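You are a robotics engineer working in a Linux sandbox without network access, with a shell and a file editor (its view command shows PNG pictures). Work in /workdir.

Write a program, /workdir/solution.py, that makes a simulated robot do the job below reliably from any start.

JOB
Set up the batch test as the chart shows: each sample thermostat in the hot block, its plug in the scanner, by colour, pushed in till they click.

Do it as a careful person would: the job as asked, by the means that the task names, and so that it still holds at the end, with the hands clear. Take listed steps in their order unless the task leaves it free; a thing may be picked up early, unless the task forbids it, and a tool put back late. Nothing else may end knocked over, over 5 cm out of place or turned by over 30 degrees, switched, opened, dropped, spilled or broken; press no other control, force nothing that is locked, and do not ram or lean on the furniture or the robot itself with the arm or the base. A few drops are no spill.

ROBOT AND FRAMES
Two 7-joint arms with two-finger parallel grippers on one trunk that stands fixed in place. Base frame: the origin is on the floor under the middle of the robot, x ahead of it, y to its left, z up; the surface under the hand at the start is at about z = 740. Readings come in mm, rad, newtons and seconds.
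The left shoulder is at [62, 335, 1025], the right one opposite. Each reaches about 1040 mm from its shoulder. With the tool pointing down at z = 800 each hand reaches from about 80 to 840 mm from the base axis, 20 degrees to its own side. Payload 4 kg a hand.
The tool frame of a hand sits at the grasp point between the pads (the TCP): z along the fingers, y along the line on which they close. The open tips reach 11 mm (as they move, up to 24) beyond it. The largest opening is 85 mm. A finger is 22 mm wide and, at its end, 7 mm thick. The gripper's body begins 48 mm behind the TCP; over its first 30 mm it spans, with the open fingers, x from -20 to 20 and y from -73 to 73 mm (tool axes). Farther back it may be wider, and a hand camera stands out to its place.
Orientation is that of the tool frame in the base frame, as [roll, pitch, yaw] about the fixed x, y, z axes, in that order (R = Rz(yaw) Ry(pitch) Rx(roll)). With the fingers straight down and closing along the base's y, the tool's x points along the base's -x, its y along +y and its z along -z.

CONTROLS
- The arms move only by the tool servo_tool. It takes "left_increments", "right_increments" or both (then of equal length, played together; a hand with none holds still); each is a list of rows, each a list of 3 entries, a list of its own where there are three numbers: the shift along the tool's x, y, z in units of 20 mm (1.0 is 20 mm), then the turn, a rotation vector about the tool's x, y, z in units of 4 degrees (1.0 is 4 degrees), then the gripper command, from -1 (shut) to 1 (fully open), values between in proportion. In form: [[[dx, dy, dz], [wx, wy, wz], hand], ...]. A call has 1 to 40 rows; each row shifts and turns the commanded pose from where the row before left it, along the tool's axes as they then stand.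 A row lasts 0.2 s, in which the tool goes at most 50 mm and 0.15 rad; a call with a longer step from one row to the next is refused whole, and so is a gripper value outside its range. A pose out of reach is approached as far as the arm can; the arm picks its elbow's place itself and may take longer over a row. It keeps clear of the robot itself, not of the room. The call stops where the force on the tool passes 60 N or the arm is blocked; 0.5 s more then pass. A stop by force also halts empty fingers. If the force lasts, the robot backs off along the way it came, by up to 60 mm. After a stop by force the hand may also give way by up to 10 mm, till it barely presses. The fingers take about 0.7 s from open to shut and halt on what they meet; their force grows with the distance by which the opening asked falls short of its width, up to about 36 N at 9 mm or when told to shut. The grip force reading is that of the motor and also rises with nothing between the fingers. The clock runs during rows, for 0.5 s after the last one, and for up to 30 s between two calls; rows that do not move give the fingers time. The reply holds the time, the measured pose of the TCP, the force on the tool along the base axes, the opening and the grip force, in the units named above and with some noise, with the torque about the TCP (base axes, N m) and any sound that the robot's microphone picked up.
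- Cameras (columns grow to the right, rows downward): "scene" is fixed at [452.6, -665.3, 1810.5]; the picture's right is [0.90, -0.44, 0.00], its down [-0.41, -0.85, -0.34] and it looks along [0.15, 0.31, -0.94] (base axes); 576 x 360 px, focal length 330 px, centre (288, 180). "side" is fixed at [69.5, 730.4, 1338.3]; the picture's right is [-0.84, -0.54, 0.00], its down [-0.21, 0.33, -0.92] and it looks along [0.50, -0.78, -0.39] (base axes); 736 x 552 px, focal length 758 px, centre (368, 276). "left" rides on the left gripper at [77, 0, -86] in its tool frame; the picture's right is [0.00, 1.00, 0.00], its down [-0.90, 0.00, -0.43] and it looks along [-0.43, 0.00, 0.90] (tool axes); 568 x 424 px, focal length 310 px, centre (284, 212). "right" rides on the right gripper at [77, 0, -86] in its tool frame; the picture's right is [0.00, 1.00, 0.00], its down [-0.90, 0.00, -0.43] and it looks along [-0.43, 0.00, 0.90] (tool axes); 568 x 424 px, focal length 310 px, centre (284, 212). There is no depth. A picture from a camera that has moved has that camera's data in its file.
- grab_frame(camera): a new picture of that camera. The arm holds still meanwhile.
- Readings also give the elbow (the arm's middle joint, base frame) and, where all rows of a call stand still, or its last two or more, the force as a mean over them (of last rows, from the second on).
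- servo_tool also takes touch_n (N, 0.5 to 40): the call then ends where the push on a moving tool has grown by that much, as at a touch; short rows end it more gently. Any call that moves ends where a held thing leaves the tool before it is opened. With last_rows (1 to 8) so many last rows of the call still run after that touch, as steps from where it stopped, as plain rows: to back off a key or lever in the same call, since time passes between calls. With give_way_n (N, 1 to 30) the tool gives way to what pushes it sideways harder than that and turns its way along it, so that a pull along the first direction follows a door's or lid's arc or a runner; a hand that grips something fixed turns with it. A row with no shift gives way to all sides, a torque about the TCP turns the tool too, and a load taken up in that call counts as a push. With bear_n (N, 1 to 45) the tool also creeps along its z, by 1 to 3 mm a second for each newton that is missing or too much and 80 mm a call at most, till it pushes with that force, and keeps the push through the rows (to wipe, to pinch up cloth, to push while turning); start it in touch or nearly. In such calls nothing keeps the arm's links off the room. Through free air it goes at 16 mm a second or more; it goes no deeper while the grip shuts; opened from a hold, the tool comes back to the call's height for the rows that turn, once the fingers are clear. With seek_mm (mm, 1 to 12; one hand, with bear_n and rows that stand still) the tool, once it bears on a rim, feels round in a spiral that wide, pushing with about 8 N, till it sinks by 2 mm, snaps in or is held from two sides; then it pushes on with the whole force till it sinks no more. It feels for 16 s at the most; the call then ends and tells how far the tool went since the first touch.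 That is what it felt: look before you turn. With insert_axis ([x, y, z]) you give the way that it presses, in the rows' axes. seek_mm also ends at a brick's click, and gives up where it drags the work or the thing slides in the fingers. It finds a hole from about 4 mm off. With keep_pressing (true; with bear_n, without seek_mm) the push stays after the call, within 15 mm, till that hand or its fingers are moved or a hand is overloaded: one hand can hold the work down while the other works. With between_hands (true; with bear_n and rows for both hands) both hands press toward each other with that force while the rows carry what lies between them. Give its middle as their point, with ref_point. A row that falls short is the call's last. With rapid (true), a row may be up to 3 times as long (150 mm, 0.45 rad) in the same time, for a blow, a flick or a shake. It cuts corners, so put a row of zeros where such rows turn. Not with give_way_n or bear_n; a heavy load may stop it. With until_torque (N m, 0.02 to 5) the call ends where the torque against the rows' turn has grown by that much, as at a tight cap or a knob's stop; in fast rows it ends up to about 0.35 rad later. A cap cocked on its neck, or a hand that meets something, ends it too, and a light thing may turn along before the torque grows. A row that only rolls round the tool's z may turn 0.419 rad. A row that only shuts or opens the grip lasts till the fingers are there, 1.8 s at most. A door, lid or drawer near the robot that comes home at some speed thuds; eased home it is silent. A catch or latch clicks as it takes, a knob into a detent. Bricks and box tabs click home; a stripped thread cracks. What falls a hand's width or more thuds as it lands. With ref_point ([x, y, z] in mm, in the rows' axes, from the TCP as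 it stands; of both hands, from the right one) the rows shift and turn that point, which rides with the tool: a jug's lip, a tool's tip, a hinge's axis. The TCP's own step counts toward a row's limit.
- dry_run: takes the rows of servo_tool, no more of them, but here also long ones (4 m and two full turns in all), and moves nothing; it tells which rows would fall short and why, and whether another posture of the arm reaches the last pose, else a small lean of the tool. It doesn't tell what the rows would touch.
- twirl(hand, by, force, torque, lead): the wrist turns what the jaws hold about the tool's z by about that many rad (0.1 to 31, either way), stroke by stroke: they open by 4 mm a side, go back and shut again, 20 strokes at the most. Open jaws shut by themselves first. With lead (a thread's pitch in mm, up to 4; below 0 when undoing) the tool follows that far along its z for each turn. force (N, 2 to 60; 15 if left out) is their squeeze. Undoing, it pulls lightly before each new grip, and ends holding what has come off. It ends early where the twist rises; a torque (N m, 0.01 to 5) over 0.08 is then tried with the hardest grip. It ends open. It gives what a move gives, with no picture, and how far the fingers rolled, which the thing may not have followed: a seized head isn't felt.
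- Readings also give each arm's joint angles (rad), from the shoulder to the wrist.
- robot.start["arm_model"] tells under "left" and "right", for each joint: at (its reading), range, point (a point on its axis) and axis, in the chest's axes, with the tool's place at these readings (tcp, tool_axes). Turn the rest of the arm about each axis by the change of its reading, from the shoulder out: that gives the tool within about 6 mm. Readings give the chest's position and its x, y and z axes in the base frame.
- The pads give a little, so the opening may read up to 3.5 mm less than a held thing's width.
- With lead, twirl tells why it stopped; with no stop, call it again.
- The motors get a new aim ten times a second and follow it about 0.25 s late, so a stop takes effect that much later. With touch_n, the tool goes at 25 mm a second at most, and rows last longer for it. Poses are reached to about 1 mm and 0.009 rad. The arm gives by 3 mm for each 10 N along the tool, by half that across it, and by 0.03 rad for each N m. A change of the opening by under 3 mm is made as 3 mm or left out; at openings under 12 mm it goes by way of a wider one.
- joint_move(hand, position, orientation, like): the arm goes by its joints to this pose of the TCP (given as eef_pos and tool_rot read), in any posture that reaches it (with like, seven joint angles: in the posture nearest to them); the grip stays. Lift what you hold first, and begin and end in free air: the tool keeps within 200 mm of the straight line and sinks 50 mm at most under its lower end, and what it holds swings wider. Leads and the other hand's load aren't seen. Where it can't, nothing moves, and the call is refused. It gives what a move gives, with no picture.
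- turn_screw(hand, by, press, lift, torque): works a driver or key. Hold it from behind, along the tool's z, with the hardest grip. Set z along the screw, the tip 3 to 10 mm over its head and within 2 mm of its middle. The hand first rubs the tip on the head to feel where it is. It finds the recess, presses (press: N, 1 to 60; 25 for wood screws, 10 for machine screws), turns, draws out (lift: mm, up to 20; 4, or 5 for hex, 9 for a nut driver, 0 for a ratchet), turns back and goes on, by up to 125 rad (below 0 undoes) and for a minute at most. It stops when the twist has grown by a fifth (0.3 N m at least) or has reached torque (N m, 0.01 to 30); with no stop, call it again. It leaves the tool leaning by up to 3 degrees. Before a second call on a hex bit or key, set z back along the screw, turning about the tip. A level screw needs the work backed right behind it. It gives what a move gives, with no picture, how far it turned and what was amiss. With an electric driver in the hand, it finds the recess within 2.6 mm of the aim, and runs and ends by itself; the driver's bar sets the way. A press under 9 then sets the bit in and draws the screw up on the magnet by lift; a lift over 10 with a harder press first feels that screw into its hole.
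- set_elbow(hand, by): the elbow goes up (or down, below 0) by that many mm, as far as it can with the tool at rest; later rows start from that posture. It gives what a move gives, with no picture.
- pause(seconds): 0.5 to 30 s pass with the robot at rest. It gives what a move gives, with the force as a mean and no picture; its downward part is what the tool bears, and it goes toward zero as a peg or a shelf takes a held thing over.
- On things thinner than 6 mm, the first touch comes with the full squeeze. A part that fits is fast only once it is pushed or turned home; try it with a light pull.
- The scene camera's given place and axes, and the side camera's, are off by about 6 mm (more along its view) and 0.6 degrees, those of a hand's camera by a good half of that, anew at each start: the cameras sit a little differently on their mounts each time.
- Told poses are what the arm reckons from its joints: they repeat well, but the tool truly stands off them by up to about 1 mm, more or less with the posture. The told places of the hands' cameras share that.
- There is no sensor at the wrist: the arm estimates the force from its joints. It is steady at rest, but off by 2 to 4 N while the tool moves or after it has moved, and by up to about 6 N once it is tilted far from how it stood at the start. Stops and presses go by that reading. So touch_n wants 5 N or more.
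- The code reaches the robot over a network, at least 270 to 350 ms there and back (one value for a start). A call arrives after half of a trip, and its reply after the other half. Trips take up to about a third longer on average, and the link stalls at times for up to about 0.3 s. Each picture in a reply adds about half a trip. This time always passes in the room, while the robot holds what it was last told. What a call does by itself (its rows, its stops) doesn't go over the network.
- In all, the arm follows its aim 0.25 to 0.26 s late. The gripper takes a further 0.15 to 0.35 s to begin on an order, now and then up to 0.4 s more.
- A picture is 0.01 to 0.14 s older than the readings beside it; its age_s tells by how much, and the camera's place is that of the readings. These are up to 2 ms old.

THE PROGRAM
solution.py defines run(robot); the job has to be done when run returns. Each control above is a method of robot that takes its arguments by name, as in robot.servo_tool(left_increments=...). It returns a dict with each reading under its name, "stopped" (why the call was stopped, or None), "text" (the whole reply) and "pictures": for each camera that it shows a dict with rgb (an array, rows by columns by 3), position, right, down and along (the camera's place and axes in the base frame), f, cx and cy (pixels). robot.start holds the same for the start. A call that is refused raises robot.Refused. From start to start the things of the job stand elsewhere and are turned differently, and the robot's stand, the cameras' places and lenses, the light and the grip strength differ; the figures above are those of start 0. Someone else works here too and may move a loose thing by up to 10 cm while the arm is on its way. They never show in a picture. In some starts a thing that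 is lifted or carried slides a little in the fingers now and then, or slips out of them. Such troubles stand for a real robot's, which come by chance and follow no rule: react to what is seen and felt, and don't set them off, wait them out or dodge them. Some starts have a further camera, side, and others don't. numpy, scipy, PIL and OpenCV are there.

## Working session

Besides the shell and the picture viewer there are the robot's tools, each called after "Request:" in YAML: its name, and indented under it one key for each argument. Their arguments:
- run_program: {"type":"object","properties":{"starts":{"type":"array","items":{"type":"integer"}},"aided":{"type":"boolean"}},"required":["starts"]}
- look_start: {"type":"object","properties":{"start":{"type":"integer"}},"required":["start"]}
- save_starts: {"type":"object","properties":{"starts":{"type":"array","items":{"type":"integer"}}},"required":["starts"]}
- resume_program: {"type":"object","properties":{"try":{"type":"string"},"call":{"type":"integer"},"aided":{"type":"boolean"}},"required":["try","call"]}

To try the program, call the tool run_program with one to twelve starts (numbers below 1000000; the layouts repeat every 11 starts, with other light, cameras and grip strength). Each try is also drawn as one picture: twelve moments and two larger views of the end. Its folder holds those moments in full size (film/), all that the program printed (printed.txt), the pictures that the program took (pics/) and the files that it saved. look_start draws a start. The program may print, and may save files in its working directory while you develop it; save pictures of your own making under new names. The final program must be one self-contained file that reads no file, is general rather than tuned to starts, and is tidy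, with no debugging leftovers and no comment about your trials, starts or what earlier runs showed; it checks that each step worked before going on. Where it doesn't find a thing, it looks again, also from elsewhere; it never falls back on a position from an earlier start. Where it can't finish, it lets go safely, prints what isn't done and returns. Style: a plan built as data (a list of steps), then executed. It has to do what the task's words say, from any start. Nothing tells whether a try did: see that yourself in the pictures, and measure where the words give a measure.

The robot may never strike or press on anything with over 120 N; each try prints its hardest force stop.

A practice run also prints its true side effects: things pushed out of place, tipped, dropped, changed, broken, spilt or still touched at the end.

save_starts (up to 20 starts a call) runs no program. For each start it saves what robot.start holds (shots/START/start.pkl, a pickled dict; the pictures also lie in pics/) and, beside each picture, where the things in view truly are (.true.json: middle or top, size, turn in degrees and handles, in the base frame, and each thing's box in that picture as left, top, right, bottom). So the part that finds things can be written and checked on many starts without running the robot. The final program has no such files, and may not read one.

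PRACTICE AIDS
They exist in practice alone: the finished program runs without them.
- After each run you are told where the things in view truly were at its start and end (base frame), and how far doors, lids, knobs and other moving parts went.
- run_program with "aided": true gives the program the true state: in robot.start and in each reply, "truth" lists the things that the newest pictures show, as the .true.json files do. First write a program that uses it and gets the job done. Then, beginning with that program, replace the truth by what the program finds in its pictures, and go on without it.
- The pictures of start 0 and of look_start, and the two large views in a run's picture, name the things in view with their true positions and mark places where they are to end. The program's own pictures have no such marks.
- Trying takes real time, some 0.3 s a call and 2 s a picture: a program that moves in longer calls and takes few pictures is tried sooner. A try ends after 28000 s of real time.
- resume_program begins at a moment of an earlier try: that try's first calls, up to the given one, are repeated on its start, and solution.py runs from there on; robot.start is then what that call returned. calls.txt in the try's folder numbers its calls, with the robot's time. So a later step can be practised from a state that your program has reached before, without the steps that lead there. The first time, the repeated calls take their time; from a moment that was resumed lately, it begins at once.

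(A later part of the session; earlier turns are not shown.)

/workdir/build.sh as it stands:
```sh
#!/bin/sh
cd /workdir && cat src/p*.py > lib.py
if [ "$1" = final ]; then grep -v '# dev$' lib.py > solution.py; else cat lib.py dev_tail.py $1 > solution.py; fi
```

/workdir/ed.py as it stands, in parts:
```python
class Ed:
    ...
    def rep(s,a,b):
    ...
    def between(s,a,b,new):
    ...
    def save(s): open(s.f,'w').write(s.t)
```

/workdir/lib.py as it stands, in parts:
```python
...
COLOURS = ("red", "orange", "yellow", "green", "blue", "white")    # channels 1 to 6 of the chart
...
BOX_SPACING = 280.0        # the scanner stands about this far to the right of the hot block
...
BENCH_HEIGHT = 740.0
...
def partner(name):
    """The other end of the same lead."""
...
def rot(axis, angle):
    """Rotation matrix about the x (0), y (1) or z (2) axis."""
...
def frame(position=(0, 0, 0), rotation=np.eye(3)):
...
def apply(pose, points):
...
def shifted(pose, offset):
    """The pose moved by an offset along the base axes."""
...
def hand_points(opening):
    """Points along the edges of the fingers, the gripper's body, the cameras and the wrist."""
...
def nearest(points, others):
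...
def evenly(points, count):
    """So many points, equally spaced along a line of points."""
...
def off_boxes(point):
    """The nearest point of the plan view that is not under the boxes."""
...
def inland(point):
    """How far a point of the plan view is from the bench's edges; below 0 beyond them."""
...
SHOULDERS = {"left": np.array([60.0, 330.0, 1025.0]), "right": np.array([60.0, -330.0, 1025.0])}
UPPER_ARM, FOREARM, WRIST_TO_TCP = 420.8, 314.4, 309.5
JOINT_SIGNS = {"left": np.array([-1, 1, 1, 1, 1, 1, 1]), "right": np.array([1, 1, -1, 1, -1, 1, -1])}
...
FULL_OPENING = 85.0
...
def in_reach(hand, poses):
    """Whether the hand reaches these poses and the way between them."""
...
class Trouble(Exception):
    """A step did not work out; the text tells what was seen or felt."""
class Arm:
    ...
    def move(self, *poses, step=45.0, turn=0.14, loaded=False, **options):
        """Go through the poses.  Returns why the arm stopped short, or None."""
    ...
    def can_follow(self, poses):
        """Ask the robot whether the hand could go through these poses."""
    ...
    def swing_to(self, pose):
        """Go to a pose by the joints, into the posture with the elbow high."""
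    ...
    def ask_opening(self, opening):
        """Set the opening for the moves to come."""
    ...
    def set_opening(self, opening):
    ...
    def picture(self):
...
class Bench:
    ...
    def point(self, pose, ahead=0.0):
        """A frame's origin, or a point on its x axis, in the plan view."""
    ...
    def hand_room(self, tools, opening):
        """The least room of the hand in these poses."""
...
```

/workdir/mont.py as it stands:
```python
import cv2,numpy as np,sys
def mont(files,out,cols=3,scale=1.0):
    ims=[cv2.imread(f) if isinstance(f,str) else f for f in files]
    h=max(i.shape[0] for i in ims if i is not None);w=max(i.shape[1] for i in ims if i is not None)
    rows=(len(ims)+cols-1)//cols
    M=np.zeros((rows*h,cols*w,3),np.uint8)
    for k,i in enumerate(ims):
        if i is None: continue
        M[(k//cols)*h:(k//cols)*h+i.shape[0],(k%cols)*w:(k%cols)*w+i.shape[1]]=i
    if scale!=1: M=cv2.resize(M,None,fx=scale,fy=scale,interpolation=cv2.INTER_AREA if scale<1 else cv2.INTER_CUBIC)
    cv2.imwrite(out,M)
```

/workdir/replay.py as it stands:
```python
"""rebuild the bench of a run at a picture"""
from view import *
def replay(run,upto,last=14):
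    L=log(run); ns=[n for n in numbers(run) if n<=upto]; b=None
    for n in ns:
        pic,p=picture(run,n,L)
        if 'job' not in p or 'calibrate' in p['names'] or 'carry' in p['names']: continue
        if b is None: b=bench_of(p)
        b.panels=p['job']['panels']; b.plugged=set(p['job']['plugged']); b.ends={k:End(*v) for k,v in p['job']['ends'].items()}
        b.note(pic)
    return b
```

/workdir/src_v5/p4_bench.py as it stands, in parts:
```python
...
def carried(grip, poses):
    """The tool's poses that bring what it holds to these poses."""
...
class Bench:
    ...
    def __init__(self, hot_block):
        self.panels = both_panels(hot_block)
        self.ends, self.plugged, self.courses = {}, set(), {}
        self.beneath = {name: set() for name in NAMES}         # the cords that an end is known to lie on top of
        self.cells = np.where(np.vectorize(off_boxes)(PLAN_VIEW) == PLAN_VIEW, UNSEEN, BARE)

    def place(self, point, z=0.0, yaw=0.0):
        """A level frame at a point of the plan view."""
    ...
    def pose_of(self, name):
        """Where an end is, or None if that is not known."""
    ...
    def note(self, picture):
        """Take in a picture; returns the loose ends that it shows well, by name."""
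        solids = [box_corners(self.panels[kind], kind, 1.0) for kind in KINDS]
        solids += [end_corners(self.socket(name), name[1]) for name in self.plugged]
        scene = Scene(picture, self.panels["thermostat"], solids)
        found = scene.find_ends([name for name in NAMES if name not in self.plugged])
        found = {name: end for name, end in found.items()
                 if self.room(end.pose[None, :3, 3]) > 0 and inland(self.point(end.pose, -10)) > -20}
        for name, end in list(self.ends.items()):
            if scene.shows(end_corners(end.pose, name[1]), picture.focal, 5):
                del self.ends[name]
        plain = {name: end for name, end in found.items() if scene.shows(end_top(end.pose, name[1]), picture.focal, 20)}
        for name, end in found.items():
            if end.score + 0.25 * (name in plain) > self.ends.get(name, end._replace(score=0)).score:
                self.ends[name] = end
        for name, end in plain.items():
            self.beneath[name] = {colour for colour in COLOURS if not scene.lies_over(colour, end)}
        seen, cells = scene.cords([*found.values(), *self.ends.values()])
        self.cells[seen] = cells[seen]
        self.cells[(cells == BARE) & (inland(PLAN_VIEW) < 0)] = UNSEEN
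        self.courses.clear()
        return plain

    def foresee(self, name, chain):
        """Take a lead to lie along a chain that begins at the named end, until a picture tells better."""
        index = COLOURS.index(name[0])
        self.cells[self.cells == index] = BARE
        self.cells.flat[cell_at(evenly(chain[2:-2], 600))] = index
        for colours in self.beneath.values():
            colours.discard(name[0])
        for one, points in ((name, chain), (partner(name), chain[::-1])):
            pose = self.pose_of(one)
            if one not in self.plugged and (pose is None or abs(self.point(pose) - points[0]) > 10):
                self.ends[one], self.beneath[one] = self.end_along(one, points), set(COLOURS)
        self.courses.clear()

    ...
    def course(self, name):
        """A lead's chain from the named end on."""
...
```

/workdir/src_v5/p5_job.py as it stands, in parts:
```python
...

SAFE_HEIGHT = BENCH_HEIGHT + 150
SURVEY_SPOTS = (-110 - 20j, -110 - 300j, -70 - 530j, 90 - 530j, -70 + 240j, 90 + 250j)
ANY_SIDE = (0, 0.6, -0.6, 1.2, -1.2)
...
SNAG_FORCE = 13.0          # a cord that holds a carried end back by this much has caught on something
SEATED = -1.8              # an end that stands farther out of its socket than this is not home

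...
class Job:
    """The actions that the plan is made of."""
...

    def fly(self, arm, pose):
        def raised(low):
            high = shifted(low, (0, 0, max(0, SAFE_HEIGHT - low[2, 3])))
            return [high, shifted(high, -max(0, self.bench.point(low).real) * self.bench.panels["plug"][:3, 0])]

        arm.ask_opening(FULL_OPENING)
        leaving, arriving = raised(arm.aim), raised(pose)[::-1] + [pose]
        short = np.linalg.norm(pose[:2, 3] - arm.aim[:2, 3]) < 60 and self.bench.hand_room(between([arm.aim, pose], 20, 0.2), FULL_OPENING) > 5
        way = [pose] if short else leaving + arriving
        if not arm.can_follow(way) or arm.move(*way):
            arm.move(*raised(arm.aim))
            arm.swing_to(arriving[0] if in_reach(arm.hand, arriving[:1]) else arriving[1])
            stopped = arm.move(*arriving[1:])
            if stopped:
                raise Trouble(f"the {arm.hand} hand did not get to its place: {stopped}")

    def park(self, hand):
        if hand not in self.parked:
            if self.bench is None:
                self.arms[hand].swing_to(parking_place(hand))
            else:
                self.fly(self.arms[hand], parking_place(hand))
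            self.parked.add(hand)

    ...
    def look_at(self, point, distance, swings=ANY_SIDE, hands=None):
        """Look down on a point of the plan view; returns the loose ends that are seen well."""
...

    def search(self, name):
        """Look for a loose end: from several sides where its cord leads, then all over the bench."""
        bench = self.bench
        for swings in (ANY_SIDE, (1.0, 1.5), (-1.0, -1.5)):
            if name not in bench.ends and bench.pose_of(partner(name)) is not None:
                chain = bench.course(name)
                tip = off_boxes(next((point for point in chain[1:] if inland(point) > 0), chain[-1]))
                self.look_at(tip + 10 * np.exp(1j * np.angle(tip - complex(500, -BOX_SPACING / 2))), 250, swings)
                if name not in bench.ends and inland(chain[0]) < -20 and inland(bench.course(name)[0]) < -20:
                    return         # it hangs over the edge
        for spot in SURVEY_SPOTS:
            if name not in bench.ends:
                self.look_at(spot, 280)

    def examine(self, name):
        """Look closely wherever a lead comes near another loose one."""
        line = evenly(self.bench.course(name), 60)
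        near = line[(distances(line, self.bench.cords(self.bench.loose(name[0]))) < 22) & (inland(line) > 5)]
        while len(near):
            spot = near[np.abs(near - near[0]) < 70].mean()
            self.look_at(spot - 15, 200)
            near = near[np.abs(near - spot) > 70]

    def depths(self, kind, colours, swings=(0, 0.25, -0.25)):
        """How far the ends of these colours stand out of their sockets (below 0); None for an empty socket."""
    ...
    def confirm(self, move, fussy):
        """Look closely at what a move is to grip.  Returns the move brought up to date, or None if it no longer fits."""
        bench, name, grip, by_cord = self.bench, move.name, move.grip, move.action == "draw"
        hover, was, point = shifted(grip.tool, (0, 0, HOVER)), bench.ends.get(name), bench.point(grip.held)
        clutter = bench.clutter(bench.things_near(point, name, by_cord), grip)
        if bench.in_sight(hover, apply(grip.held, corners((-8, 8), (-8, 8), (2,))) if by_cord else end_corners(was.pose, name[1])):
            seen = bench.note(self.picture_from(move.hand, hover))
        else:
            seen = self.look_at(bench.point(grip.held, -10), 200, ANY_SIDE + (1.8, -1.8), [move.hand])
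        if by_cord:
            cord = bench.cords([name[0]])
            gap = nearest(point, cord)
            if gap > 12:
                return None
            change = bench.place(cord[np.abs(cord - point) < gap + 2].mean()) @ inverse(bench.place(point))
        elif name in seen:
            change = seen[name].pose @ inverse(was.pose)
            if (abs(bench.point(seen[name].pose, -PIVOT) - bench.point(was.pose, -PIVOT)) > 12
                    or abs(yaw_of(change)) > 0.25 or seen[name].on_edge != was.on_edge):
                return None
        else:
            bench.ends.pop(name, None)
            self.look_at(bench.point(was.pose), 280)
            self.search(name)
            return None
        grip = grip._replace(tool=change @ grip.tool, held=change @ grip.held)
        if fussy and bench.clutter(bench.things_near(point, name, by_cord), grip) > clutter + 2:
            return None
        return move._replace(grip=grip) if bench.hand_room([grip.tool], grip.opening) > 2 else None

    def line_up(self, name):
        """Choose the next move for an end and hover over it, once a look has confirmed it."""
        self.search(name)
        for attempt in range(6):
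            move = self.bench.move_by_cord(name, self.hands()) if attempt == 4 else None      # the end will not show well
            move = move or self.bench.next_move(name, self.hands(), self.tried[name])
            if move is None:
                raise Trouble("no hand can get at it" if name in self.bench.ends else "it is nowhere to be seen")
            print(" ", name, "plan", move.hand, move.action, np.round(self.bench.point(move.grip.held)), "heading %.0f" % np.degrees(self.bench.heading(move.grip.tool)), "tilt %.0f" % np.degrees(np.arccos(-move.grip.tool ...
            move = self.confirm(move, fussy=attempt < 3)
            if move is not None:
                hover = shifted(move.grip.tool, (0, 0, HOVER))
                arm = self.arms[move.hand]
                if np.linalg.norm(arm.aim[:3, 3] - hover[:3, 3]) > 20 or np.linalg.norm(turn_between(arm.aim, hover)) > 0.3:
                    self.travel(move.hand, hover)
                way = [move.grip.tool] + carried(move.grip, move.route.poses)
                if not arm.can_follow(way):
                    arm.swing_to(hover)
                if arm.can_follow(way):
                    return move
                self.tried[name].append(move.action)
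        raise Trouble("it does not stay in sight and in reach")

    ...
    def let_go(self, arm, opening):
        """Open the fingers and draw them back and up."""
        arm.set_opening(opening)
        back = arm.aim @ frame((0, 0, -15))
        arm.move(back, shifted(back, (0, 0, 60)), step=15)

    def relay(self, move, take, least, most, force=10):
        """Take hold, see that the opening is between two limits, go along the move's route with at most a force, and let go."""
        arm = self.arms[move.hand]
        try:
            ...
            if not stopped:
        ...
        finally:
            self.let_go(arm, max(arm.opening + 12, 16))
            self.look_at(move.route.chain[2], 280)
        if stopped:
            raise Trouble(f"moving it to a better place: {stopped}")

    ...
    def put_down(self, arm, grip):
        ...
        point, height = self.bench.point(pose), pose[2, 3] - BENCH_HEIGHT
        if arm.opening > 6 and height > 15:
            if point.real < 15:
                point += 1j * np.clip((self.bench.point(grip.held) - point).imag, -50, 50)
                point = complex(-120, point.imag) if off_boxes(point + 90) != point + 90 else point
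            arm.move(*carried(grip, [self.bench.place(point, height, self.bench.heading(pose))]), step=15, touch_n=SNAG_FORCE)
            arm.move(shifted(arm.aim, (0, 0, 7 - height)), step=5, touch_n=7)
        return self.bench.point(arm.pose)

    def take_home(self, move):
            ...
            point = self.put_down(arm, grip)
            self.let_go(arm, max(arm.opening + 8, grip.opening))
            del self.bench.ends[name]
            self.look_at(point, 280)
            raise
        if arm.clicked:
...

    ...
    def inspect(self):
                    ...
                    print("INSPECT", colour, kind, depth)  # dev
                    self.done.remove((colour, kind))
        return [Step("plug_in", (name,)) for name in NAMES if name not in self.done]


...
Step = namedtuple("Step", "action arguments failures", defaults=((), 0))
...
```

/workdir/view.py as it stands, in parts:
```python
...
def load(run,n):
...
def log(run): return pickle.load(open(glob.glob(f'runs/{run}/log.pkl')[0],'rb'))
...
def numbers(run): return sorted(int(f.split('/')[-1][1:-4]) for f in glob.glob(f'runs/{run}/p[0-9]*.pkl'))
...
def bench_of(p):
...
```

```bash
cd /workdir && cat dev_tail.py; cat lg.py; sed -n 1,30p view.py; cat mkstate.py
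```

```text
# ============================================================================= development only
import pickle as _pickle, sys as _sys, traceback as _traceback
_plain_run = run


class _Logged:
    def __init__(self, robot):
        self._robot, self.start, self.Refused, self.n, self.pics, self.log = robot, robot.start, robot.Refused, 0, 0, []

    def __getattr__(self, name):
        def call(**k):
            reply = getattr(self._robot, name)(**k)
            self.n += 1
            names, f = [], _sys._getframe(1)
            while f and f.f_code.co_name != "run":
                names.append(f.f_code.co_name); f = f.f_back
            self.log.append((self.n, name, names[::-1], k, {a: b for a, b in reply.items() if a not in ("pictures", "text")}))
            hand = k.get("hand") or k.get("camera") or ("left" if "left_increments" in k else "right")
            if name == "dry_run":
                if "every row" not in reply["text"]:
                    print("   .%d dry_run" % self.n, names[1], reply["text"][:260])
            elif name == "grab_frame":
                self.pics += 1
                pic = dict(reply["pictures"][k["camera"]]); pic["state"] = self.log[-1][4]; pic["names"] = names; pic["hand"] = hand
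                job = _JOB[0]
                if job.bench is not None:
                    pic["job"] = dict(panels=job.bench.panels, mounts=job.mounts, plugged=set(job.bench.plugged), ends={a: tuple(b) for a, b in job.bench.ends.items()})
                pic["rgb"] = cv2.imencode(".png", np.asarray(pic["rgb"]))[1]
                _pickle.dump(pic, open("p%03d.pkl" % self.n, "wb"))
                print("   .%d picture" % self.n, hand, "/".join(names[::-1][:4]), reply.get("time"))
            elif reply.get("stopped") or reply.get("heard") or name == "joint_move" or "pick_up" in names[:3] and "set_opening" in names:
                print("   .%d" % self.n, name, hand, "/".join(names[::-1]), reply.get("time"), reply.get(hand + "_eef_pos"), reply.get(hand + "_opening"),
                      reply.get(hand + "_joint angles") if name == "joint_move" else reply.get(hand + "_wrist_force"), str(reply.get("stopped"))[:150], reply.get("heard"))
            return reply
        return call


_JOB = []
_plain_init = Job.__init__


def _init(self, robot):
    _JOB[:] = [self]
    _plain_init(self, robot)


Job.__init__ = _init


def run(robot):
    np.set_printoptions(suppress=True, linewidth=200)
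    logged = _Logged(robot)
    out, _sys.stdout = _sys.stdout, open("dev.txt", "w", buffering=1)
    try:
        _plain_run(logged)
    except Exception:
        print("CRASH", _traceback.format_exc())
    finally:
        _sys.stdout.close()
        _sys.stdout = out
        _pickle.dump(logged.log, open("log.pkl", "wb"))
        text = open("dev.txt").read()
        lines = [line[:110] for line in text.split("\n") if line and line[0] not in " ."]
        print("\n".join(lines[-8:]), text[text.find("CRASH"):][-500:] if "CRASH" in text else "")
"""lg.py RUN from to : calls with readings in panel coordinates"""
from view import *
run=sys.argv[1]; L=log(run); a,b=int(sys.argv[2]),int(sys.argv[3])
n=max(k for k in numbers(run) if k<=max(b,numbers(run)[12])); B=bench_of(load(run,n))
for e in L[a-1:b]:
    n,name,names,k,r=e
    if name in('dry_run','grab_frame'): print(n,name,'/'.join(names[-3:])); continue
    h=k.get('hand') or ('left' if 'left_increments' in k else 'right')
    P=frame(r[h+'_eef_pos'],Rotation.from_euler('xyz',r[h+'_tool_rot']).as_matrix()); o=r[h+'_opening']
    tip=apply(P,corners((-11,11),(-o/2,o/2),(tip_reach(o),)))
    print(n,h[0],'/'.join(names[-3:]),np.round(B.point(P),1),'z %.1f low %.1f'%(P[2,3],tip[:,2].min()-740),'hd %.0f tilt %.0f'%(np.degrees(B.heading(P)),np.degrees(np.arccos(-P[2,2]))),'op',o,np.round(B.panels['plug'][:3,:3].T@r[h+'_wrist_force'],1),str(r['stopped'])[:60] if r['stopped'] else '',r.get('heard') or '')
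"""view.py RUN n n n ... [--raw] [--crop] : montage of logged pictures with detections"""
from lib import *
import pickle,sys,glob
from mont import mont
np.set_printoptions(precision=1,suppress=True,linewidth=170)
def load(run,n):
    p=pickle.load(open(glob.glob(f'runs/{run}/p{n:03d}.pkl')[0],'rb')); p['rgb']=cv2.imdecode(p['rgb'],1); return p
def log(run): return pickle.load(open(glob.glob(f'runs/{run}/log.pkl')[0],'rb'))
def picture(run,n,L=None):
    p=load(run,n); h=p['hand']; L=L or log(run)
    if h not in HANDS: return Picture(p),p
    st=[e[4] for e in L[:n] if h+'_eef_pos' in e[4]][-1]
    pic=Picture(p,frame(st[h+'_eef_pos'],Rotation.from_euler('xyz',st[h+'_tool_rot']).as_matrix()),st[h+'_opening'])
    if 'job' in p: pic.correct(p['job']['mounts'][h])
    return pic,p
def numbers(run): return sorted(int(f.split('/')[-1][1:-4]) for f in glob.glob(f'runs/{run}/p[0-9]*.pkl'))
def draw(pic,ends,sc=None):
    im=pic.rgb[...,::-1].astype(np.uint8).copy()
    for e in ends:
        s=SHAPES[e.name[1]]
        q=pic.project(apply(e.pose,[(-s.length,-s.width/2,s.height/2),(0,-s.width/2,s.height/2),(s.nose,0,0),(0,s.width/2,s.height/2),(-s.length,s.width/2,s.height/2)]))
        cv2.polylines(im,[(q*16).astype(np.int32)],True,(255,0,255),1,cv2.LINE_AA,4)
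        cv2.putText(im,'%s%s %.2f'%(e.name[0][0],e.name[1][0],e.score),tuple((q[2]+[6,6]).astype(int)),0,.4,(0,255,255))
    return im
def bench_of(p):
    b=Planner(p['job']['panels']['thermostat']); b.panels=p['job']['panels']; b.plugged=set(p['job']['plugged']); return b
PAINT=np.array([(40,40,230),(30,130,250),(40,220,240),(60,200,40),(230,110,40),(255,255,255),(40,40,40),(95,110,95)],np.uint8)
def plan(b,scale=0.75,chains=(),text='',ways=()):
    """plan view: x up, y left"""
    im=PAINT[b.cells].transpose(1,0,2)[::-1,::-1].copy()
"""mkstate.py RUN N : x_state.py rebuilds the job as it stood at picture N (for resume_program)"""
from replay import *
import base64,zlib
run,n=sys.argv[1],int(sys.argv[2]); b=replay(run,n); p=load(run,n)
def plain(a): return np.asarray(a).tolist()
state=dict(panels={k:plain(v) for k,v in b.panels.items()},mounts={k:plain(v) for k,v in p['job']['mounts'].items()},plugged=sorted(b.plugged),
           ends={k:(plain(v.pose),float(v.score),bool(v.on_edge)) for k,v in b.ends.items()},beneath=b.beneath,cells=base64.b64encode(zlib.compress(b.cells.astype(np.int8).tobytes())).decode(),hand=p['hand'])
open('x_state.py','w').write('''
import base64 as _b64, zlib as _zlib
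_STATE = %r


def _restore(self):
    s = _STATE
    b = self.bench = Planner(np.array(s["panels"]["thermostat"]))
    b.panels = {k: np.array(v) for k, v in s["panels"].items()}
    b.plugged = set(s["plugged"]); b.beneath = s["beneath"]
    b.ends = {k: End(k, np.array(v[0]), *v[1:]) for k, v in s["ends"].items()}
    b.cells = np.frombuffer(_zlib.decompress(_b64.b64decode(s["cells"])), np.int8).reshape(b.cells.shape).astype(int)
    self.mounts = {k: np.array(v) for k, v in s["mounts"].items()}
    self.calibrated = {k for k, v in self.mounts.items() if v.any()}
    self.pushed_home, self.done = set(b.plugged), set(b.plugged)
    self.working = s["hand"]; self.parked = set(HANDS) - {s["hand"]}


Job.restore = _restore
_plain_arm_init = Arm.__init__


def _arm_init(self, robot, hand):
    self.pose = parking_place(hand); self.force = np.zeros(3); self.opening = 85
    _plain_arm_init(self, robot, hand)


Arm.__init__ = _arm_init
''' % state)
print(sorted(b.plugged),{k:np.round(b.point(e.pose)) for k,e in b.ends.items()})
```

```bash
cd /workdir && cat > t23.py <<'EOF'
from view import *
import glob
np.set_printoptions(precision=2)
for d in sorted(glob.glob('runs/029_*')+glob.glob('runs/021_*')):
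    run=d[5:]; L=log(run); B=bench_of(load(run,numbers(run)[12]))
    last={}
    for n,name,names,k,r in L:
        h=k.get('hand') or k.get('camera') or ('left' if 'left_increments' in k else 'right')
        if name=='joint_move' and names[-2]!='park' and h in last:
            def P(r): return frame(r[h+'_eef_pos'],Rotation.from_euler('xyz',r[h+'_tool_rot']).as_matrix())
            a,b=P(last[h]),P(r)
            if 'line_up' in names[-2] or abs(B.point(a))<900 and a[2,3]<1000:
              print(run[:3],run[-2:],n,h[0],names[-2],np.round(B.point(a)),round(a[2,3]),np.array(last[h][h+'_joint angles']),'->',np.round(B.point(b)),round(b[2,3]),np.array(r[h+'_joint angles']))
        if h+'_joint angles' in r: last[h]=r
EOF
python t23.py | cut -c1-200
```

```text
021 33 34 r fly (-169-300j) 932 [-1.13  1.25 -1.83  1.77 -1.71 -1.48  2.44] -> (-129-530j) 932 [-0.75  0.75 -0.01  1.18 -0.27  0.96  0.87]
021 34 65 l line_up (-50+88j) 851 [ 0.85  1.09  1.21  1.29  2.07 -1.2  -2.82] -> (-51+89j) 851 [ 0.32  0.82 -0.01  1.27  0.11  0.85 -0.42]
021 34 172 r fly (-204-90j) 890 [ 0.06  0.85 -1.11  1.69 -1.93 -1.12  1.57] -> (-103+78j) 890 [ 0.58  0.98 -0.01  0.85 -0.28  1.09  0.94]
021 34 430 r fly (-124-194j) 890 [ 0.2   0.92 -0.34  0.97  0.26  1.46  3.01] -> (-66-525j) 889 [-0.28  0.65  0.    1.53 -0.16  0.63  0.39]
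021 35 218 r fly (-176-329j) 890 [-1.9   1.62 -2.31  2.3  -2.04 -1.79  3.04] -> (-136-319j) 890 [ 0.12  0.33  0.91  2.23  0.01  0.67 -1.44]
021 36 156 r fly (-139-235j) 890 [-0.86  0.61 -1.22  2.17 -2.07 -1.12  0.78] -> (-70+3j) 891 [-0.38  0.66 -0.46  1.56  0.11  0.8   0.8 ]
021 37 109 r line_up (-48+54j) 852 [ 0.28  1.32 -1.22  0.93 -1.88 -0.85  2.95] -> (-50+44j) 852 [ 0.49  1.06 -0.33  0.98  0.07  0.56  0.4 ]
021 37 352 l fly (-5+293j) 891 [-0.    0.94  0.73  1.1   2.19 -1.26 -1.62] -> (-24+257j) 890 [ 0.21  0.82  0.39  1.24  0.01  0.92 -0.97]
021 38 40 r fly 250j 933 [-0.11  1.2  -1.35  0.81 -1.64 -1.63  1.71] -> (-141-413j) 890 [-1.99  0.44 -0.69  2.08 -0.1   0.78  1.83]
021 38 113 r fly (-174-255j) 890 [-1.44  0.08 -0.97  2.53  0.69  0.32 -1.05] -> (-175-352j) 890 [-2.07  0.36 -0.88  2.26 -0.12  0.67  1.73]
021 38 151 r fly (-170-448j) 890 [-2.2   0.48 -0.82  2.07  0.02  0.83  1.83] -> (-219-113j) 890 [ 1.    0.3   0.94  2.31  0.18  0.63 -1.62]
021 39 90 r fly (-82-222j) 890 [-0.06  0.81 -0.87  1.66 -1.82 -0.84  1.71] -> (-106+24j) 890 [ 0.41  1.01 -0.33  0.87 -0.12  1.07  1.1 ]
021 39 191 l fly (-151+150j) 890 [ 0.83  0.62  0.96  1.9   2.29 -0.65 -2.55] -> (2+247j) 890 [ 0.05  0.77  0.02  1.28  0.22  0.8  -0.64]
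021 40 92 r fly (-81-224j) 890 [-0.01  0.76 -0.76  1.67 -1.9  -0.76  1.75] -> (-114+50j) 890 [ 0.44  1.01 -0.35  0.87 -0.07  1.03  0.97]
021 40 264 l fly (-223+103j) 891 [ 1.22  0.68  1.32  2.09  2.09 -0.73 -2.46] -> (-47+155j) 890 [ 0.12  0.87  0.01  1.02 -0.01  1.25 -0.9 ]
021 41 10 r fly (-58-336j) 902 [-1.53  0.39 -0.68  2.2  -0.53  0.43  1.54] -> (-107-195j) 890 [ 1.23  0.96  1.23  2.34  0.34  0.2  -1.77]
021 41 39 r fly -529j 932 [ 1.04 -0.75  1.69  1.99  1.03  0.88 -0.58] -> (-129+240j) 932 [ 0.56  1.02  0.36  0.64  0.02  1.37 -1.18]
021 42 66 l fly (-152-32j) 890 [ 1.12  0.75  1.07  1.76  2.29 -0.76 -2.87] -> (-70+117j) 890 [ 0.45  0.89  0.41  1.09  0.04  1.26 -1.73]
021 43 63 l fly (-1+250j) 932 [ 0.43  0.85  0.98  1.31  2.24 -1.04 -2.53] -> (-167-268j) 890 [ 1.04  0.92  0.34  1.01 -0.    1.01 -0.86]
021 43 102 r fly (-190-47j) 890 [ 0.36  0.87 -0.87  1.42 -2.07 -1.11  1.66] -> (-113+93j) 890 [ 0.53  1.1  -0.34  0.64 -0.05  1.15  0.95]
029 44 34 r fly (-169-300j) 933 [-1.16  1.16 -1.72  1.76 -1.79 -1.36  2.49] -> (-129-530j) 933 [-0.75  0.76 -0.01  1.16 -0.27  0.98  0.88]
029 45 132 l fly (-135+25j) 913 [ 1.21  0.89  1.29  1.61  2.17 -0.99 -2.89] -> (-71+32j) 890 [ 0.69  0.94  0.35  0.96  0.07  1.26 -1.55]
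029 46 264 r fly (-73-245j) 890 [-1.42  0.6  -1.32  2.32 -1.75 -0.9   1.26] -> (-0-494j) 890 [-1.76  0.57 -0.53  1.79 -0.05  0.66  1.09]
029 47 10 r fly (-44-342j) 902 [-1.53  0.42 -0.66  2.15 -0.5   0.46  1.54] -> (-96-202j) 890 [ 0.4   0.59  0.01  2.33 -1.68 -0.96  0.27]
029 47 39 r fly (-0-530j) 932 [ 1.04 -0.86  1.58  1.99 -2.01 -1.01  2.47] -> (-129+240j) 933 [ 0.56  1.01  0.34  0.65  0.03  1.36 -1.18]
029 48 108 r line_up (-49+53j) 852 [ 0.28  1.32 -1.22  0.93 -1.88 -0.85  2.96] -> (-51+43j) 852 [ 0.48  1.06 -0.35  0.99  0.09  0.55  0.4 ]
029 49 102 r fly (-239-46j) 890 [ 2.49 -0.51  1.82  2.33  1.1   0.98 -2.21] -> (-170-448j) 890 [-2.11  0.44 -0.68  2.07 -0.08  0.83  1.94]
029 49 139 r fly (-177-317j) 890 [-1.94  0.29 -0.81  2.31 -0.23  0.64  1.75] -> (-216-90j) 890 [ 0.94  0.33  0.83  2.23  0.16  0.67 -1.65]
029 50 91 r fly (-81-223j) 890 [-0.02  0.77 -0.79  1.66 -1.88 -0.78  1.75] -> (-106+24j) 890 [ 0.4   1.01 -0.34  0.87 -0.1   1.07  1.08]
029 50 192 l fly (-142+151j) 891 [ 0.85  0.66  1.03  1.87  2.22 -0.71 -2.5 ] -> (1+247j) 890 [ 0.04  0.76 -0.    1.29  0.24  0.78 -0.65]
029 51 92 r fly (-80-223j) 890 [-0.01  0.76 -0.76  1.66 -1.89 -0.77  1.74] -> (-114+50j) 890 [ 0.46  1.01 -0.33  0.86 -0.08  1.03  0.97]
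029 51 273 l line_up (-56+151j) 856 [ 0.76  1.01  1.19  1.48  2.1  -1.05 -2.82] -> (-11+87j) 834 [ 0.76  0.94  0.91  1.61  1.86 -0.6  -2.47]
029 51 278 l line_up (-56+153j) 854 [ 0.72  0.97  1.1   1.47  2.17 -1.   -2.83] -> (-57+152j) 855 [ 0.17  0.73 -0.01  1.46  0.17  0.71 -0.51]
029 51 327 l fly (-131+84j) 881 [ 0.68  0.59  0.33  1.75  0.31  0.56 -1.02] -> (-134+85j) 873 [ 0.66  0.6   0.31  1.76  0.33  0.55 -0.96]
029 51 331 l fly (-131+86j) 885 [ 0.59  0.56  0.25  1.77  0.33  0.53 -0.83] -> (-167+56j) 889 [ 0.43  0.49  0.03  1.85  0.27  0.49 -0.63]
029 52 46 r fly (-166-78j) 891 [-0.56  0.91 -1.44  2.01 -1.84 -1.39  0.98] -> (-114-439j) 890 [-1.8   0.41 -0.73  2.13 -0.12  0.68  1.62]
029 53 63 l fly (-1+250j) 932 [ 0.31  0.83  0.9   1.29  2.28 -1.03 -2.48] -> (-71+117j) 890 [ 0.44  0.88  0.38  1.1   0.05  1.26 -1.74]
029 54 100 r fly (-191-37j) 890 [ 0.38  0.87 -0.85  1.4  -2.09 -1.11  1.68] -> (-114+90j) 890 [ 0.53  1.09 -0.31  0.68 -0.08  1.13  0.96]
029 54 294 l line_up (127+183j) 856 [ 0.2   1.04  0.59  1.07  1.99 -0.81 -2.  ] -> (125+182j) 852 [-0.19  1.03 -0.36  1.05  0.04  0.54  0.49]
```

```bash
cd /workdir && cat > t24.py <<'EOF'
from view import *
import glob
np.set_printoptions(precision=2)
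def fk(h,q):
    a=JOINT_SIGNS[h]*np.array(q); R=np.eye(3); p=SHOULDERS[h].copy()
    for i,l in enumerate((UPPER_ARM,FOREARM,WRIST_TO_TCP)):
        R=R@rot(2,a[2*i])@rot(1,a[2*i+1]); p=p+l*R[:,2]
    return frame(p,R@rot(2,a[6]+np.pi))
for d in sorted(glob.glob('runs/029_*')+glob.glob('runs/021_*')):
    run=d[5:]; L=log(run); B=bench_of(load(run,numbers(run)[12]))
    last={}
    for n,name,names,k,r in L:
        h=k.get('hand') or k.get('camera') or ('left' if 'left_increments' in k else 'right')
        if name=='joint_move' and names[-2]!='park' and h in last:
            qa,qb=np.array(last[h][h+'_joint angles']),np.array(r[h+'_joint angles'])
            way=[fk(h,qa+(qb-qa)*s) for s in np.linspace(0,1,40)]
            z=[w[2,3] for w in way]; low=min(apply(w,hand_points(85))[:,2].min() for w in way)
            dev=max(nearest(B.point(w),evenly([B.point(way[0]),B.point(way[-1])],50)) for w in way)
            print(run[:3],run[-2:],n,names[-2],'sink %.0f lowest %.0f dev %.0f xmax %.0f room %.0f'%(min(z[0],z[-1])-min(z),low-740,dev,max(B.point(w).real for w in way),B.hand_room(way,85)), round(np.linalg.norm(way[-1][:3,3]-r[h+'_eef_pos'])))
        if h+'_joint angles' in r: last[h]=r
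EOF
python t24.py | cut -c1-200 | sort -k14 -n | head -24
```

```text
021 34 65 line_up sink 0 lowest 96 dev 216 xmax 166 room 0 2
021 35 218 fly sink 180 lowest -61 dev 219 xmax -65 room 0 11
021 38 40 fly sink 0 lowest 132 dev 385 xmax 334 room 0 9
029 47 10 fly sink 54 lowest 81 dev 78 xmax -3 room 0 1
029 48 108 line_up sink 0 lowest 84 dev 117 xmax 56 room 0 5
021 37 109 line_up sink 0 lowest 85 dev 116 xmax 55 room 1 4
029 51 273 line_up sink 0 lowest 84 dev 2 xmax -18 room 7 11
029 54 294 line_up sink 1 lowest 90 dev 140 xmax 244 room 7 4
029 46 264 fly sink 0 lowest 128 dev 173 xmax 129 room 14 7
029 51 278 line_up sink 0 lowest 101 dev 182 xmax 123 room 19 1
021 41 10 fly sink 153 lowest -18 dev 94 xmax -51 room 33 14
021 43 63 fly sink 0 lowest 139 dev 259 xmax 171 room 40 5
021 34 430 fly sink 10 lowest 119 dev 30 xmax -58 room 41 2
021 40 264 fly sink 5 lowest 129 dev 135 xmax 68 room 43 2
021 36 156 fly sink 0 lowest 126 dev 125 xmax -0 room 46 6
021 42 66 fly sink 0 lowest 139 dev 202 xmax 107 room 55 5
029 52 46 fly sink 0 lowest 126 dev 228 xmax 80 room 55 9
029 53 63 fly sink 0 lowest 140 dev 211 xmax 200 room 55 5
029 45 132 fly sink 0 lowest 139 dev 195 xmax 119 room 58 4
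021 39 90 fly sink 0 lowest 128 dev 141 xmax 43 room 61 4
029 50 91 fly sink 0 lowest 129 dev 137 xmax 39 room 64 5
029 51 92 fly sink 0 lowest 129 dev 137 xmax 35 room 64 4
021 37 194 fly sink 0 lowest 139 dev 366 xmax 125 room 66 5
021 40 92 fly sink 0 lowest 130 dev 135 xmax 34 room 66 5
```

```bash
cd /workdir && cat > e1.py <<'EOF'
from ed import Ed
e=Ed('p5_job.py')
e.rep('''SAFE_HEIGHT = BENCH_HEIGHT + 150
''','''FLYING_ROOM = (150, 0)     # an empty hand travels this high above the bench and this far before the panels
SWINGING_ROOMS = ((250, 130), (200, 130), (250, 40))        # a move by the joints swings wide and needs more
CLEAR_HEIGHT = 215.0       # no plugged cord reaches a hand that is this high
''')
e.rep("SEATED = -1.8              #","SEATED = -1.4              #")
e.between('''    def fly(self, arm, pose):''','''    def park(self, hand):''','''    def way_up(self, pose, height, distance):
        """From a pose straight up to a height above the bench, then back to a distance before the panels."""
        high = shifted(pose, (0, 0, max(0, BENCH_HEIGHT + height - pose[2, 3])))
        return [high, shifted(high, -max(0, self.bench.point(pose).real + distance) * self.bench.panels["plug"][:3, 0])]

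    def fly(self, arm, pose):
        arm.ask_opening(FULL_OPENING)
        way = [arm.aim, pose]
        if np.linalg.norm(pose[:2, 3] - arm.aim[:2, 3]) > 60 or self.bench.hand_room(between(way, 20, 0.2), FULL_OPENING) < 5:
            way[1:1] = self.way_up(arm.aim, *FLYING_ROOM) + self.way_up(pose, *FLYING_ROOM)[::-1]
        if not arm.can_follow(way[1:]) or arm.move(*way[1:]):
            if np.linalg.norm(arm.force) > 10:
                self.get_clear(arm)
            self.swing_over(arm, pose)

    def swing_over(self, arm, pose):
        """Get to a pose in a fresh posture, which is taken up in the open air."""
        arm.move(*self.way_up(arm.aim, *SWINGING_ROOMS[0]))
        ways = (self.way_up(pose, *room)[::-1] for room in SWINGING_ROOMS + (FLYING_ROOM,))
        way = next((way for way in ways if in_reach(arm.hand, way)), self.way_up(pose, *FLYING_ROOM)[:1])
        arm.swing_to(way[0])
        stopped = arm.move(*way[1:], pose)
        if stopped:
            raise Trouble(f"the {arm.hand} hand did not get to its place: {stopped}")

    def get_clear(self, arm):
        """Raise an empty hand by touch.  A cord that hangs on it is given slack, so that it drops off."""
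        for opening in (FULL_OPENING, 10, FULL_OPENING, 10):
            if np.linalg.norm(arm.force) > 7:
                slack = [shifted(arm.aim, reach * arm.force / np.linalg.norm(arm.force)) for reach in (75, 50, 25, 0)]
                arm.move(next(pose for pose in slack if pose is slack[-1] or pose[2, 3] > BENCH_HEIGHT + 55
                              and self.bench.hand_room([pose], FULL_OPENING) > 8), step=15)
                arm.set_opening(opening)
                print("  slack", arm.force, arm.picture() and 0)  # dev
            if not arm.move(self.way_up(arm.aim, CLEAR_HEIGHT, 0)[0], step=10, touch_n=8) and np.linalg.norm(arm.force) < 9:
                return
            print("  held", arm.force, arm.picture() and 0)  # dev
        raise Trouble(f"a cord hangs on the {arm.hand} hand")

''')
e.rep('''                if not arm.can_follow(way):
                    arm.swing_to(hover)
''','''                if not arm.can_follow(way):
                    self.swing_over(arm, hover)
''')
e.between('''    def search(self, name):''','''    def examine(self, name):''','''    def search(self, name):
        """Look for a loose end: from several sides where it was last seen and where its cord leads, then all over the bench."""
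        bench = self.bench
        for swings in (ANY_SIDE, (1.0, 1.5), (-1.0, -1.5)):
            if name not in bench.ends and name in bench.lost:
                self.look_at(bench.lost[name], 250, swings)
            if name not in bench.ends and bench.pose_of(partner(name)) is not None:
                chain = bench.course(name)
                tip = off_boxes(next((point for point in chain[1:] if inland(point) > 0), chain[-1]))
                self.look_at(tip + 10 * np.exp(1j * np.angle(tip - complex(500, -BOX_SPACING / 2))), 250, swings)
        bench.lost.pop(name, None)
        for spot in SURVEY_SPOTS:
            if name not in bench.ends:
                self.look_at(spot, 280)

''')
e.rep('''            bench.ends.pop(name, None)
            self.look_at(bench.point(was.pose), 280)
            self.search(name)
''','''            bench.lose(name)
            self.search(name)
''')
e.between('''        if arm.opening > 6 and height > 15:''','''            arm.move(*carried(grip, [self.bench.place(point, height''','''        if arm.opening > 6 and height > 15:
            if abs(point - self.bench.point(grip.held)) < 70:
                pose, point = grip.held, self.bench.point(grip.held)
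            elif point.real < 15:
                point += 1j * np.clip((self.bench.point(grip.held) - point).imag, -50, 50)
                point = complex(-120, point.imag) if off_boxes(point + 90) != point + 90 else point
''')
e.rep('''            self.let_go(arm, max(arm.opening + 8, grip.opening))
            del self.bench.ends[name]
''','''            self.let_go(arm, max(arm.opening + 8, grip.opening))
            del self.bench.ends[name]
            self.get_clear(arm)
''')
e.rep('''            self.let_go(arm, max(arm.opening + 12, 16))
''','''            self.let_go(arm, max(arm.opening + 12, 16))
            self.get_clear(arm)
''')
e.rep('''                    self.done.remove((colour, kind))
''','''                    self.done.remove((colour, kind))
                    self.pushed_home.discard((colour, kind))
''')
e.rep('''        arm.move(back, shifted(back, (0, 0, 60)), step=15)
''','''        if arm.move(back, shifted(back, (0, 0, 60)), step=10, touch_n=9):
            self.get_clear(arm)
''')
e.save()
e=Ed('p4_bench.py')
e.rep('''        self.ends, self.plugged, self.courses = {}, set(), {}
''','''        self.ends, self.plugged, self.courses = {}, set(), {}
        self.lost = {}                                         # where the ends were that a later picture did not show
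''')
e.rep('''                del self.ends[name]
        plain''','''                self.lose(name)
        plain''')
e.rep('''    def foresee(self, name, chain):''','''    def lose(self, name):
        if name in self.ends:
            self.lost[name] = self.point(self.ends.pop(name).pose)

    def foresee(self, name, chain):''')
e.save()
EOF
python e1.py && grep -n SAFE_HEIGHT src/*.py; python mkstate.py 029_start51 311 && cat > x_foo.py <<'EOF'


def _t(self):
    arm = self.arms["left"]
    arm.ask_opening(27)
    arm.picture()
    self.get_clear(arm)
    arm.picture()
    self.look_at(-100 + 40j, 280)
    print(self.depths("thermostat", COLOURS), self.depths("plug", COLOURS))


Job.t = _t


def make_plan():
    return [Step("restore"), Step("t")]
EOF
cat x_state.py x_foo.py > x_all.py; ./build.sh x_all.py; sed -n 318,326p runs/029_start51/calls.txt | cut -c1-150
```

```text
[('blue', 'plug'), ('blue', 'thermostat'), ('orange', 'plug'), ('orange', 'thermostat'), ('red', 'plug'), ('red', 'thermostat'), ('yellow', 'thermostat')] {('green', 'plug'): np.complex128(145-524j), ('white', 'plug'): np.complex128(50-516j), ('green', 'thermostat'): np.complex128(165-484j), ('white', 'thermostat'): np.complex128(25-483j), ('yellow', 'plug'): np.complex128(-76+72j)}
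318 526.6 s servo_tool
319 529.2 s servo_tool
320 531.8 s servo_tool
321 535.3 s servo_tool
322 536.8 s servo_tool
323 538.7 s servo_tool
324 539.0 s dry_run
325 541.6 s servo_tool
326 542.9 s servo_tool
```

Request:
resume_program:
  try: "029_start51"
  call: 323

```text
start 51: the program ran to its end; ended at 563 s after 15 calls; force stops 1, the hardest at 84 N; side effects: none; picture: runs/030_start51/film.png
truly, at the start (base frame, mm): red test lead middle [583.0, 283.0, 749.0]; red sample thermostat middle [672.0, 304.0, 745.0], turned -76.0 degrees; red test plug middle [681.0, 260.0, 745.0], turned -76.0 degrees; orange test lead middle [609.0, -53.0, 742.0]; orange sample thermostat middle [610.0, 173.0, 745.0], turned 0.0 degrees; orange test plug middle [607.0, -278.0, 745.0], turned 180.0 degrees; yellow test lead middle [500.0, 254.0, 737.0]; yellow sample thermostat middle [608.0, 292.0, 745.0], turned -81.0 degrees; yellow test plug middle [612.0, 248.0, 745.0], turned -81.0 degrees; green test lead middle [769.0, -346.0, 742.0]; green sample thermostat middle [883.0, -378.0, 745.0], turned -116.0 degrees; green test plug middle [862.0, -416.0, 745.0], turned -116.0 degrees; blue test lead middle [540.0, -69.0, 742.0]; blue sample thermostat middle [555.0, 156.0, 745.0], turned -4.0 degrees; blue test plug middle [524.0, -295.0, 745.0], turned 176.0 degrees; white test lead middle [663.0, -458.0, 742.0]
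truly, at the end (base frame, mm): red test lead middle [641.0, 78.0, 768.0]; red sample thermostat middle [719.0, 210.0, 785.0], turned -88.0 degrees; red test plug middle [717.0, -79.0, 785.0], turned -93.0 degrees; orange test lead middle [670.0, 22.0, 754.0]; orange sample thermostat middle [720.0, 168.0, 785.0], turned -90.0 degrees; orange test plug middle [718.0, -118.0, 785.0], turned -90.0 degrees; yellow test lead middle [606.0, 85.0, 750.0]; yellow sample thermostat middle [720.0, 126.0, 785.0], turned -90.0 degrees; yellow test plug middle [608.0, 175.0, 746.0], turned -57.0 degrees; green test lead middle [769.0, -346.0, 742.0]; green sample thermostat middle [883.0, -378.0, 745.0], turned -116.0 degrees; green test plug middle [862.0, -416.0, 745.0], turned -116.0 degrees; blue test lead middle [625.0, -87.0, 755.0]; blue sample thermostat middle [720.0, 42.0, 785.0], turned -90.0 degrees; blue test plug middle [718.0, -232.0, 785.0], turned -90.0 degrees; white test lead middle [663.0, -458.0, 742.0]
{'red': np.float64(-1.0), 'orange': np.float64(-0.5), 'yellow': np.float64(-0.5), 'green': None, 'blue': np.fl
Not done: yellow plug, green thermostat, green plug, white thermostat, white plug
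```

```bash
cd /workdir && cut -c1-220 runs/030_start51/dev.txt; python - <<'EOF'
from view import *
L=log('030_start51')
for n,name,names,k,r in L:
    if name=='servo_tool': print(n,names[-2:],r['left_eef_pos'],r['left_opening'],r['left_wrist_force'],r['stopped'])
ims=[load('030_start51',n)['rgb'][...,::-1] for n in numbers('030_start51')][:6]
while len(ims)%3: ims.append(ims[0]*0)
cv2.imwrite('v/a.png',np.vstack([np.hstack(ims[i:i+3]) for i in range(0,len(ims),3)]))
EOF
```

```text
 order Step(action='restore', arguments=(), failures=0) []
 order Step(action='t', arguments=(), failures=0) []
   .1 picture left _t/picture None
   .4 picture left _t/get_clear/picture None
  slack [-2.4  1.3  0.7] 0
   .6 picture left _t/picture None
   .9 picture left _t/look_at/picture_of/picture_from None
   .12 picture left _t/depths/picture_of/picture_from None
 marks 3 [283.68346078 211.49361038]
 depths thermostat {'red': (-1.0, 0.54), 'orange': (-0.5, 0.48), 'yellow': (-0.5, 0.47), 'green': (-4.0, -0.39), 'blue': (-0.5, 0.53), 'white': (2.75, 0.05)}
   .15 picture left _t/depths/picture_of/picture_from None
 marks 5 [283.72289011 210.88266329]
 depths plug {'red': (-1.0, 0.33), 'orange': (-0.5, 0.45), 'yellow': (-12.75, -0.6), 'green': (-7.5, -0.6), 'blue': (-0.75, 0.42), 'white': (2.75, -0.09)}
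{'red': np.float64(-1.0), 'orange': np.float64(-0.5), 'yellow': np.float64(-0.5), 'green': None, 'blue': np.float64(-0.5), 'white': None} {'red': np.float64(-1.0), 'orange': np.float64(-0.5), 'yellow': None, 'green': Non
Not done: yellow plug, green thermostat, green plug, white thermostat, white plug
2 ['get_clear', 'move'] [641.4, 196.1, 812.3] 27.2 [-2.7, 1.1, 1.2] None
3 ['set_opening', 'move'] [641.1, 196.2, 812.9] 85.1 [-2.4, 1.3, 0.7] None
5 ['get_clear', 'move'] [641.4, 197.2, 955.6] 85.1 [-1.4, 0.8, -2.0] None
8 ['fly', 'move'] [567.3, 145.4, 912.8] 85.1 [0.1, 1.8, 0.7] None
11 ['fly', 'move'] [644.4, 105.1, 865.0] 85.1 [-1.2, 1.3, -0.2] None
14 ['fly', 'move'] [644.5, -174.8, 865.4] 85.1 [-1.3, -0.4, -1.5] None
```

View /workdir/v/a.png

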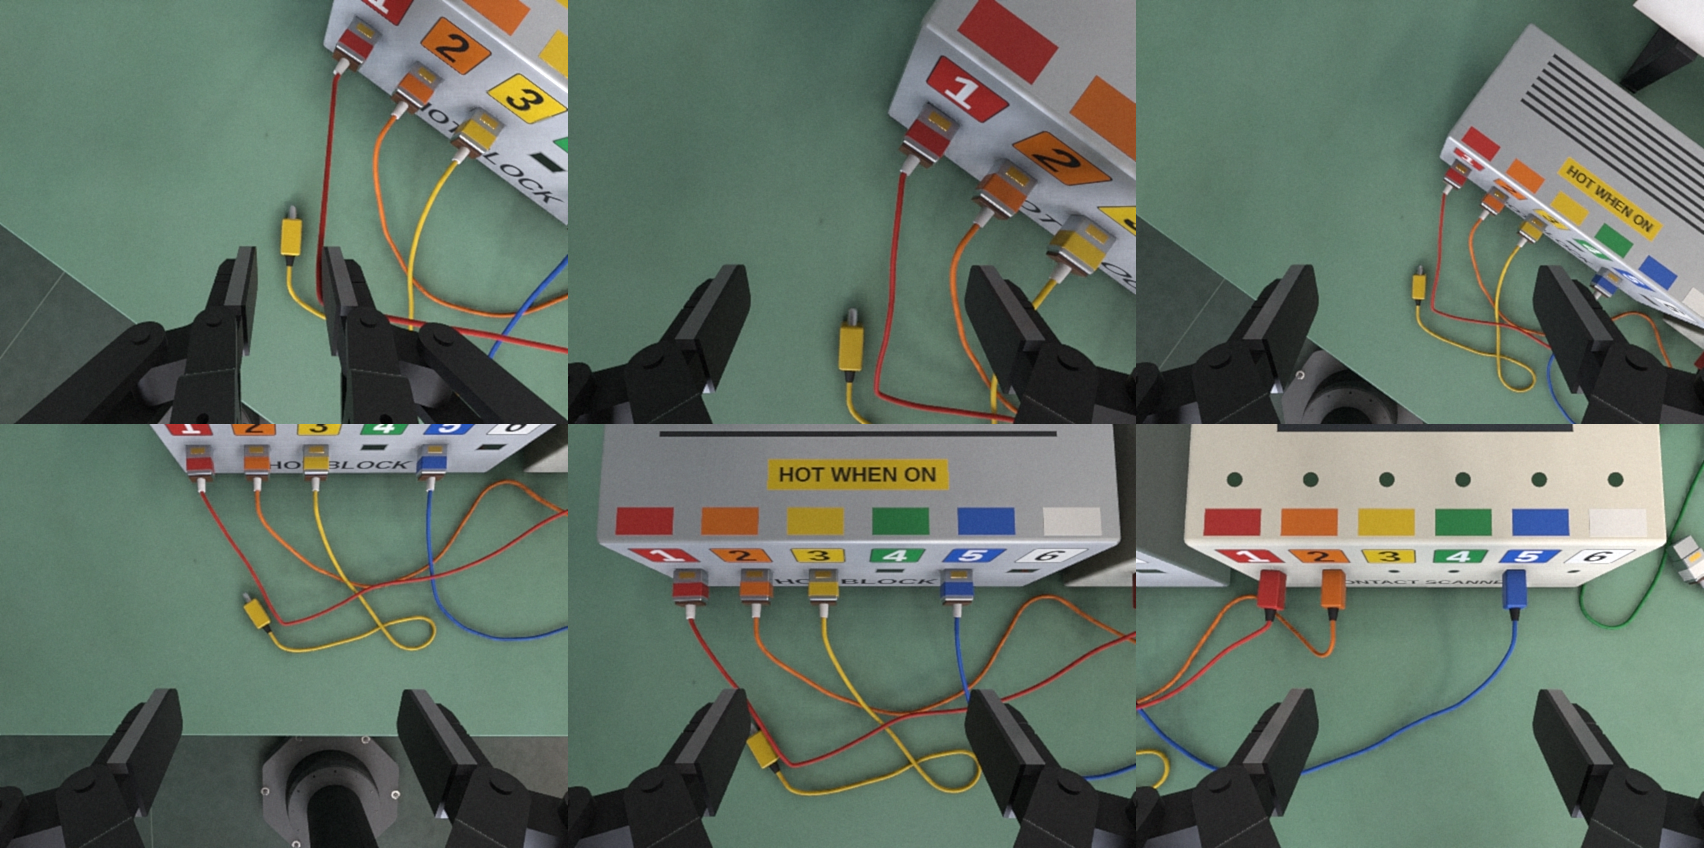

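```bash
cd /workdir && sed -i 's/print("  slack", arm.force, arm.picture() and 0)/print("  slack", arm.force)/; s/print("  held", arm.force, arm.picture() and 0)/print("  held", arm.force)/' src/p5_job.py && ./build.sh && python -c "import solution" && cp -r src src_v6
```

```text
(no output)
```

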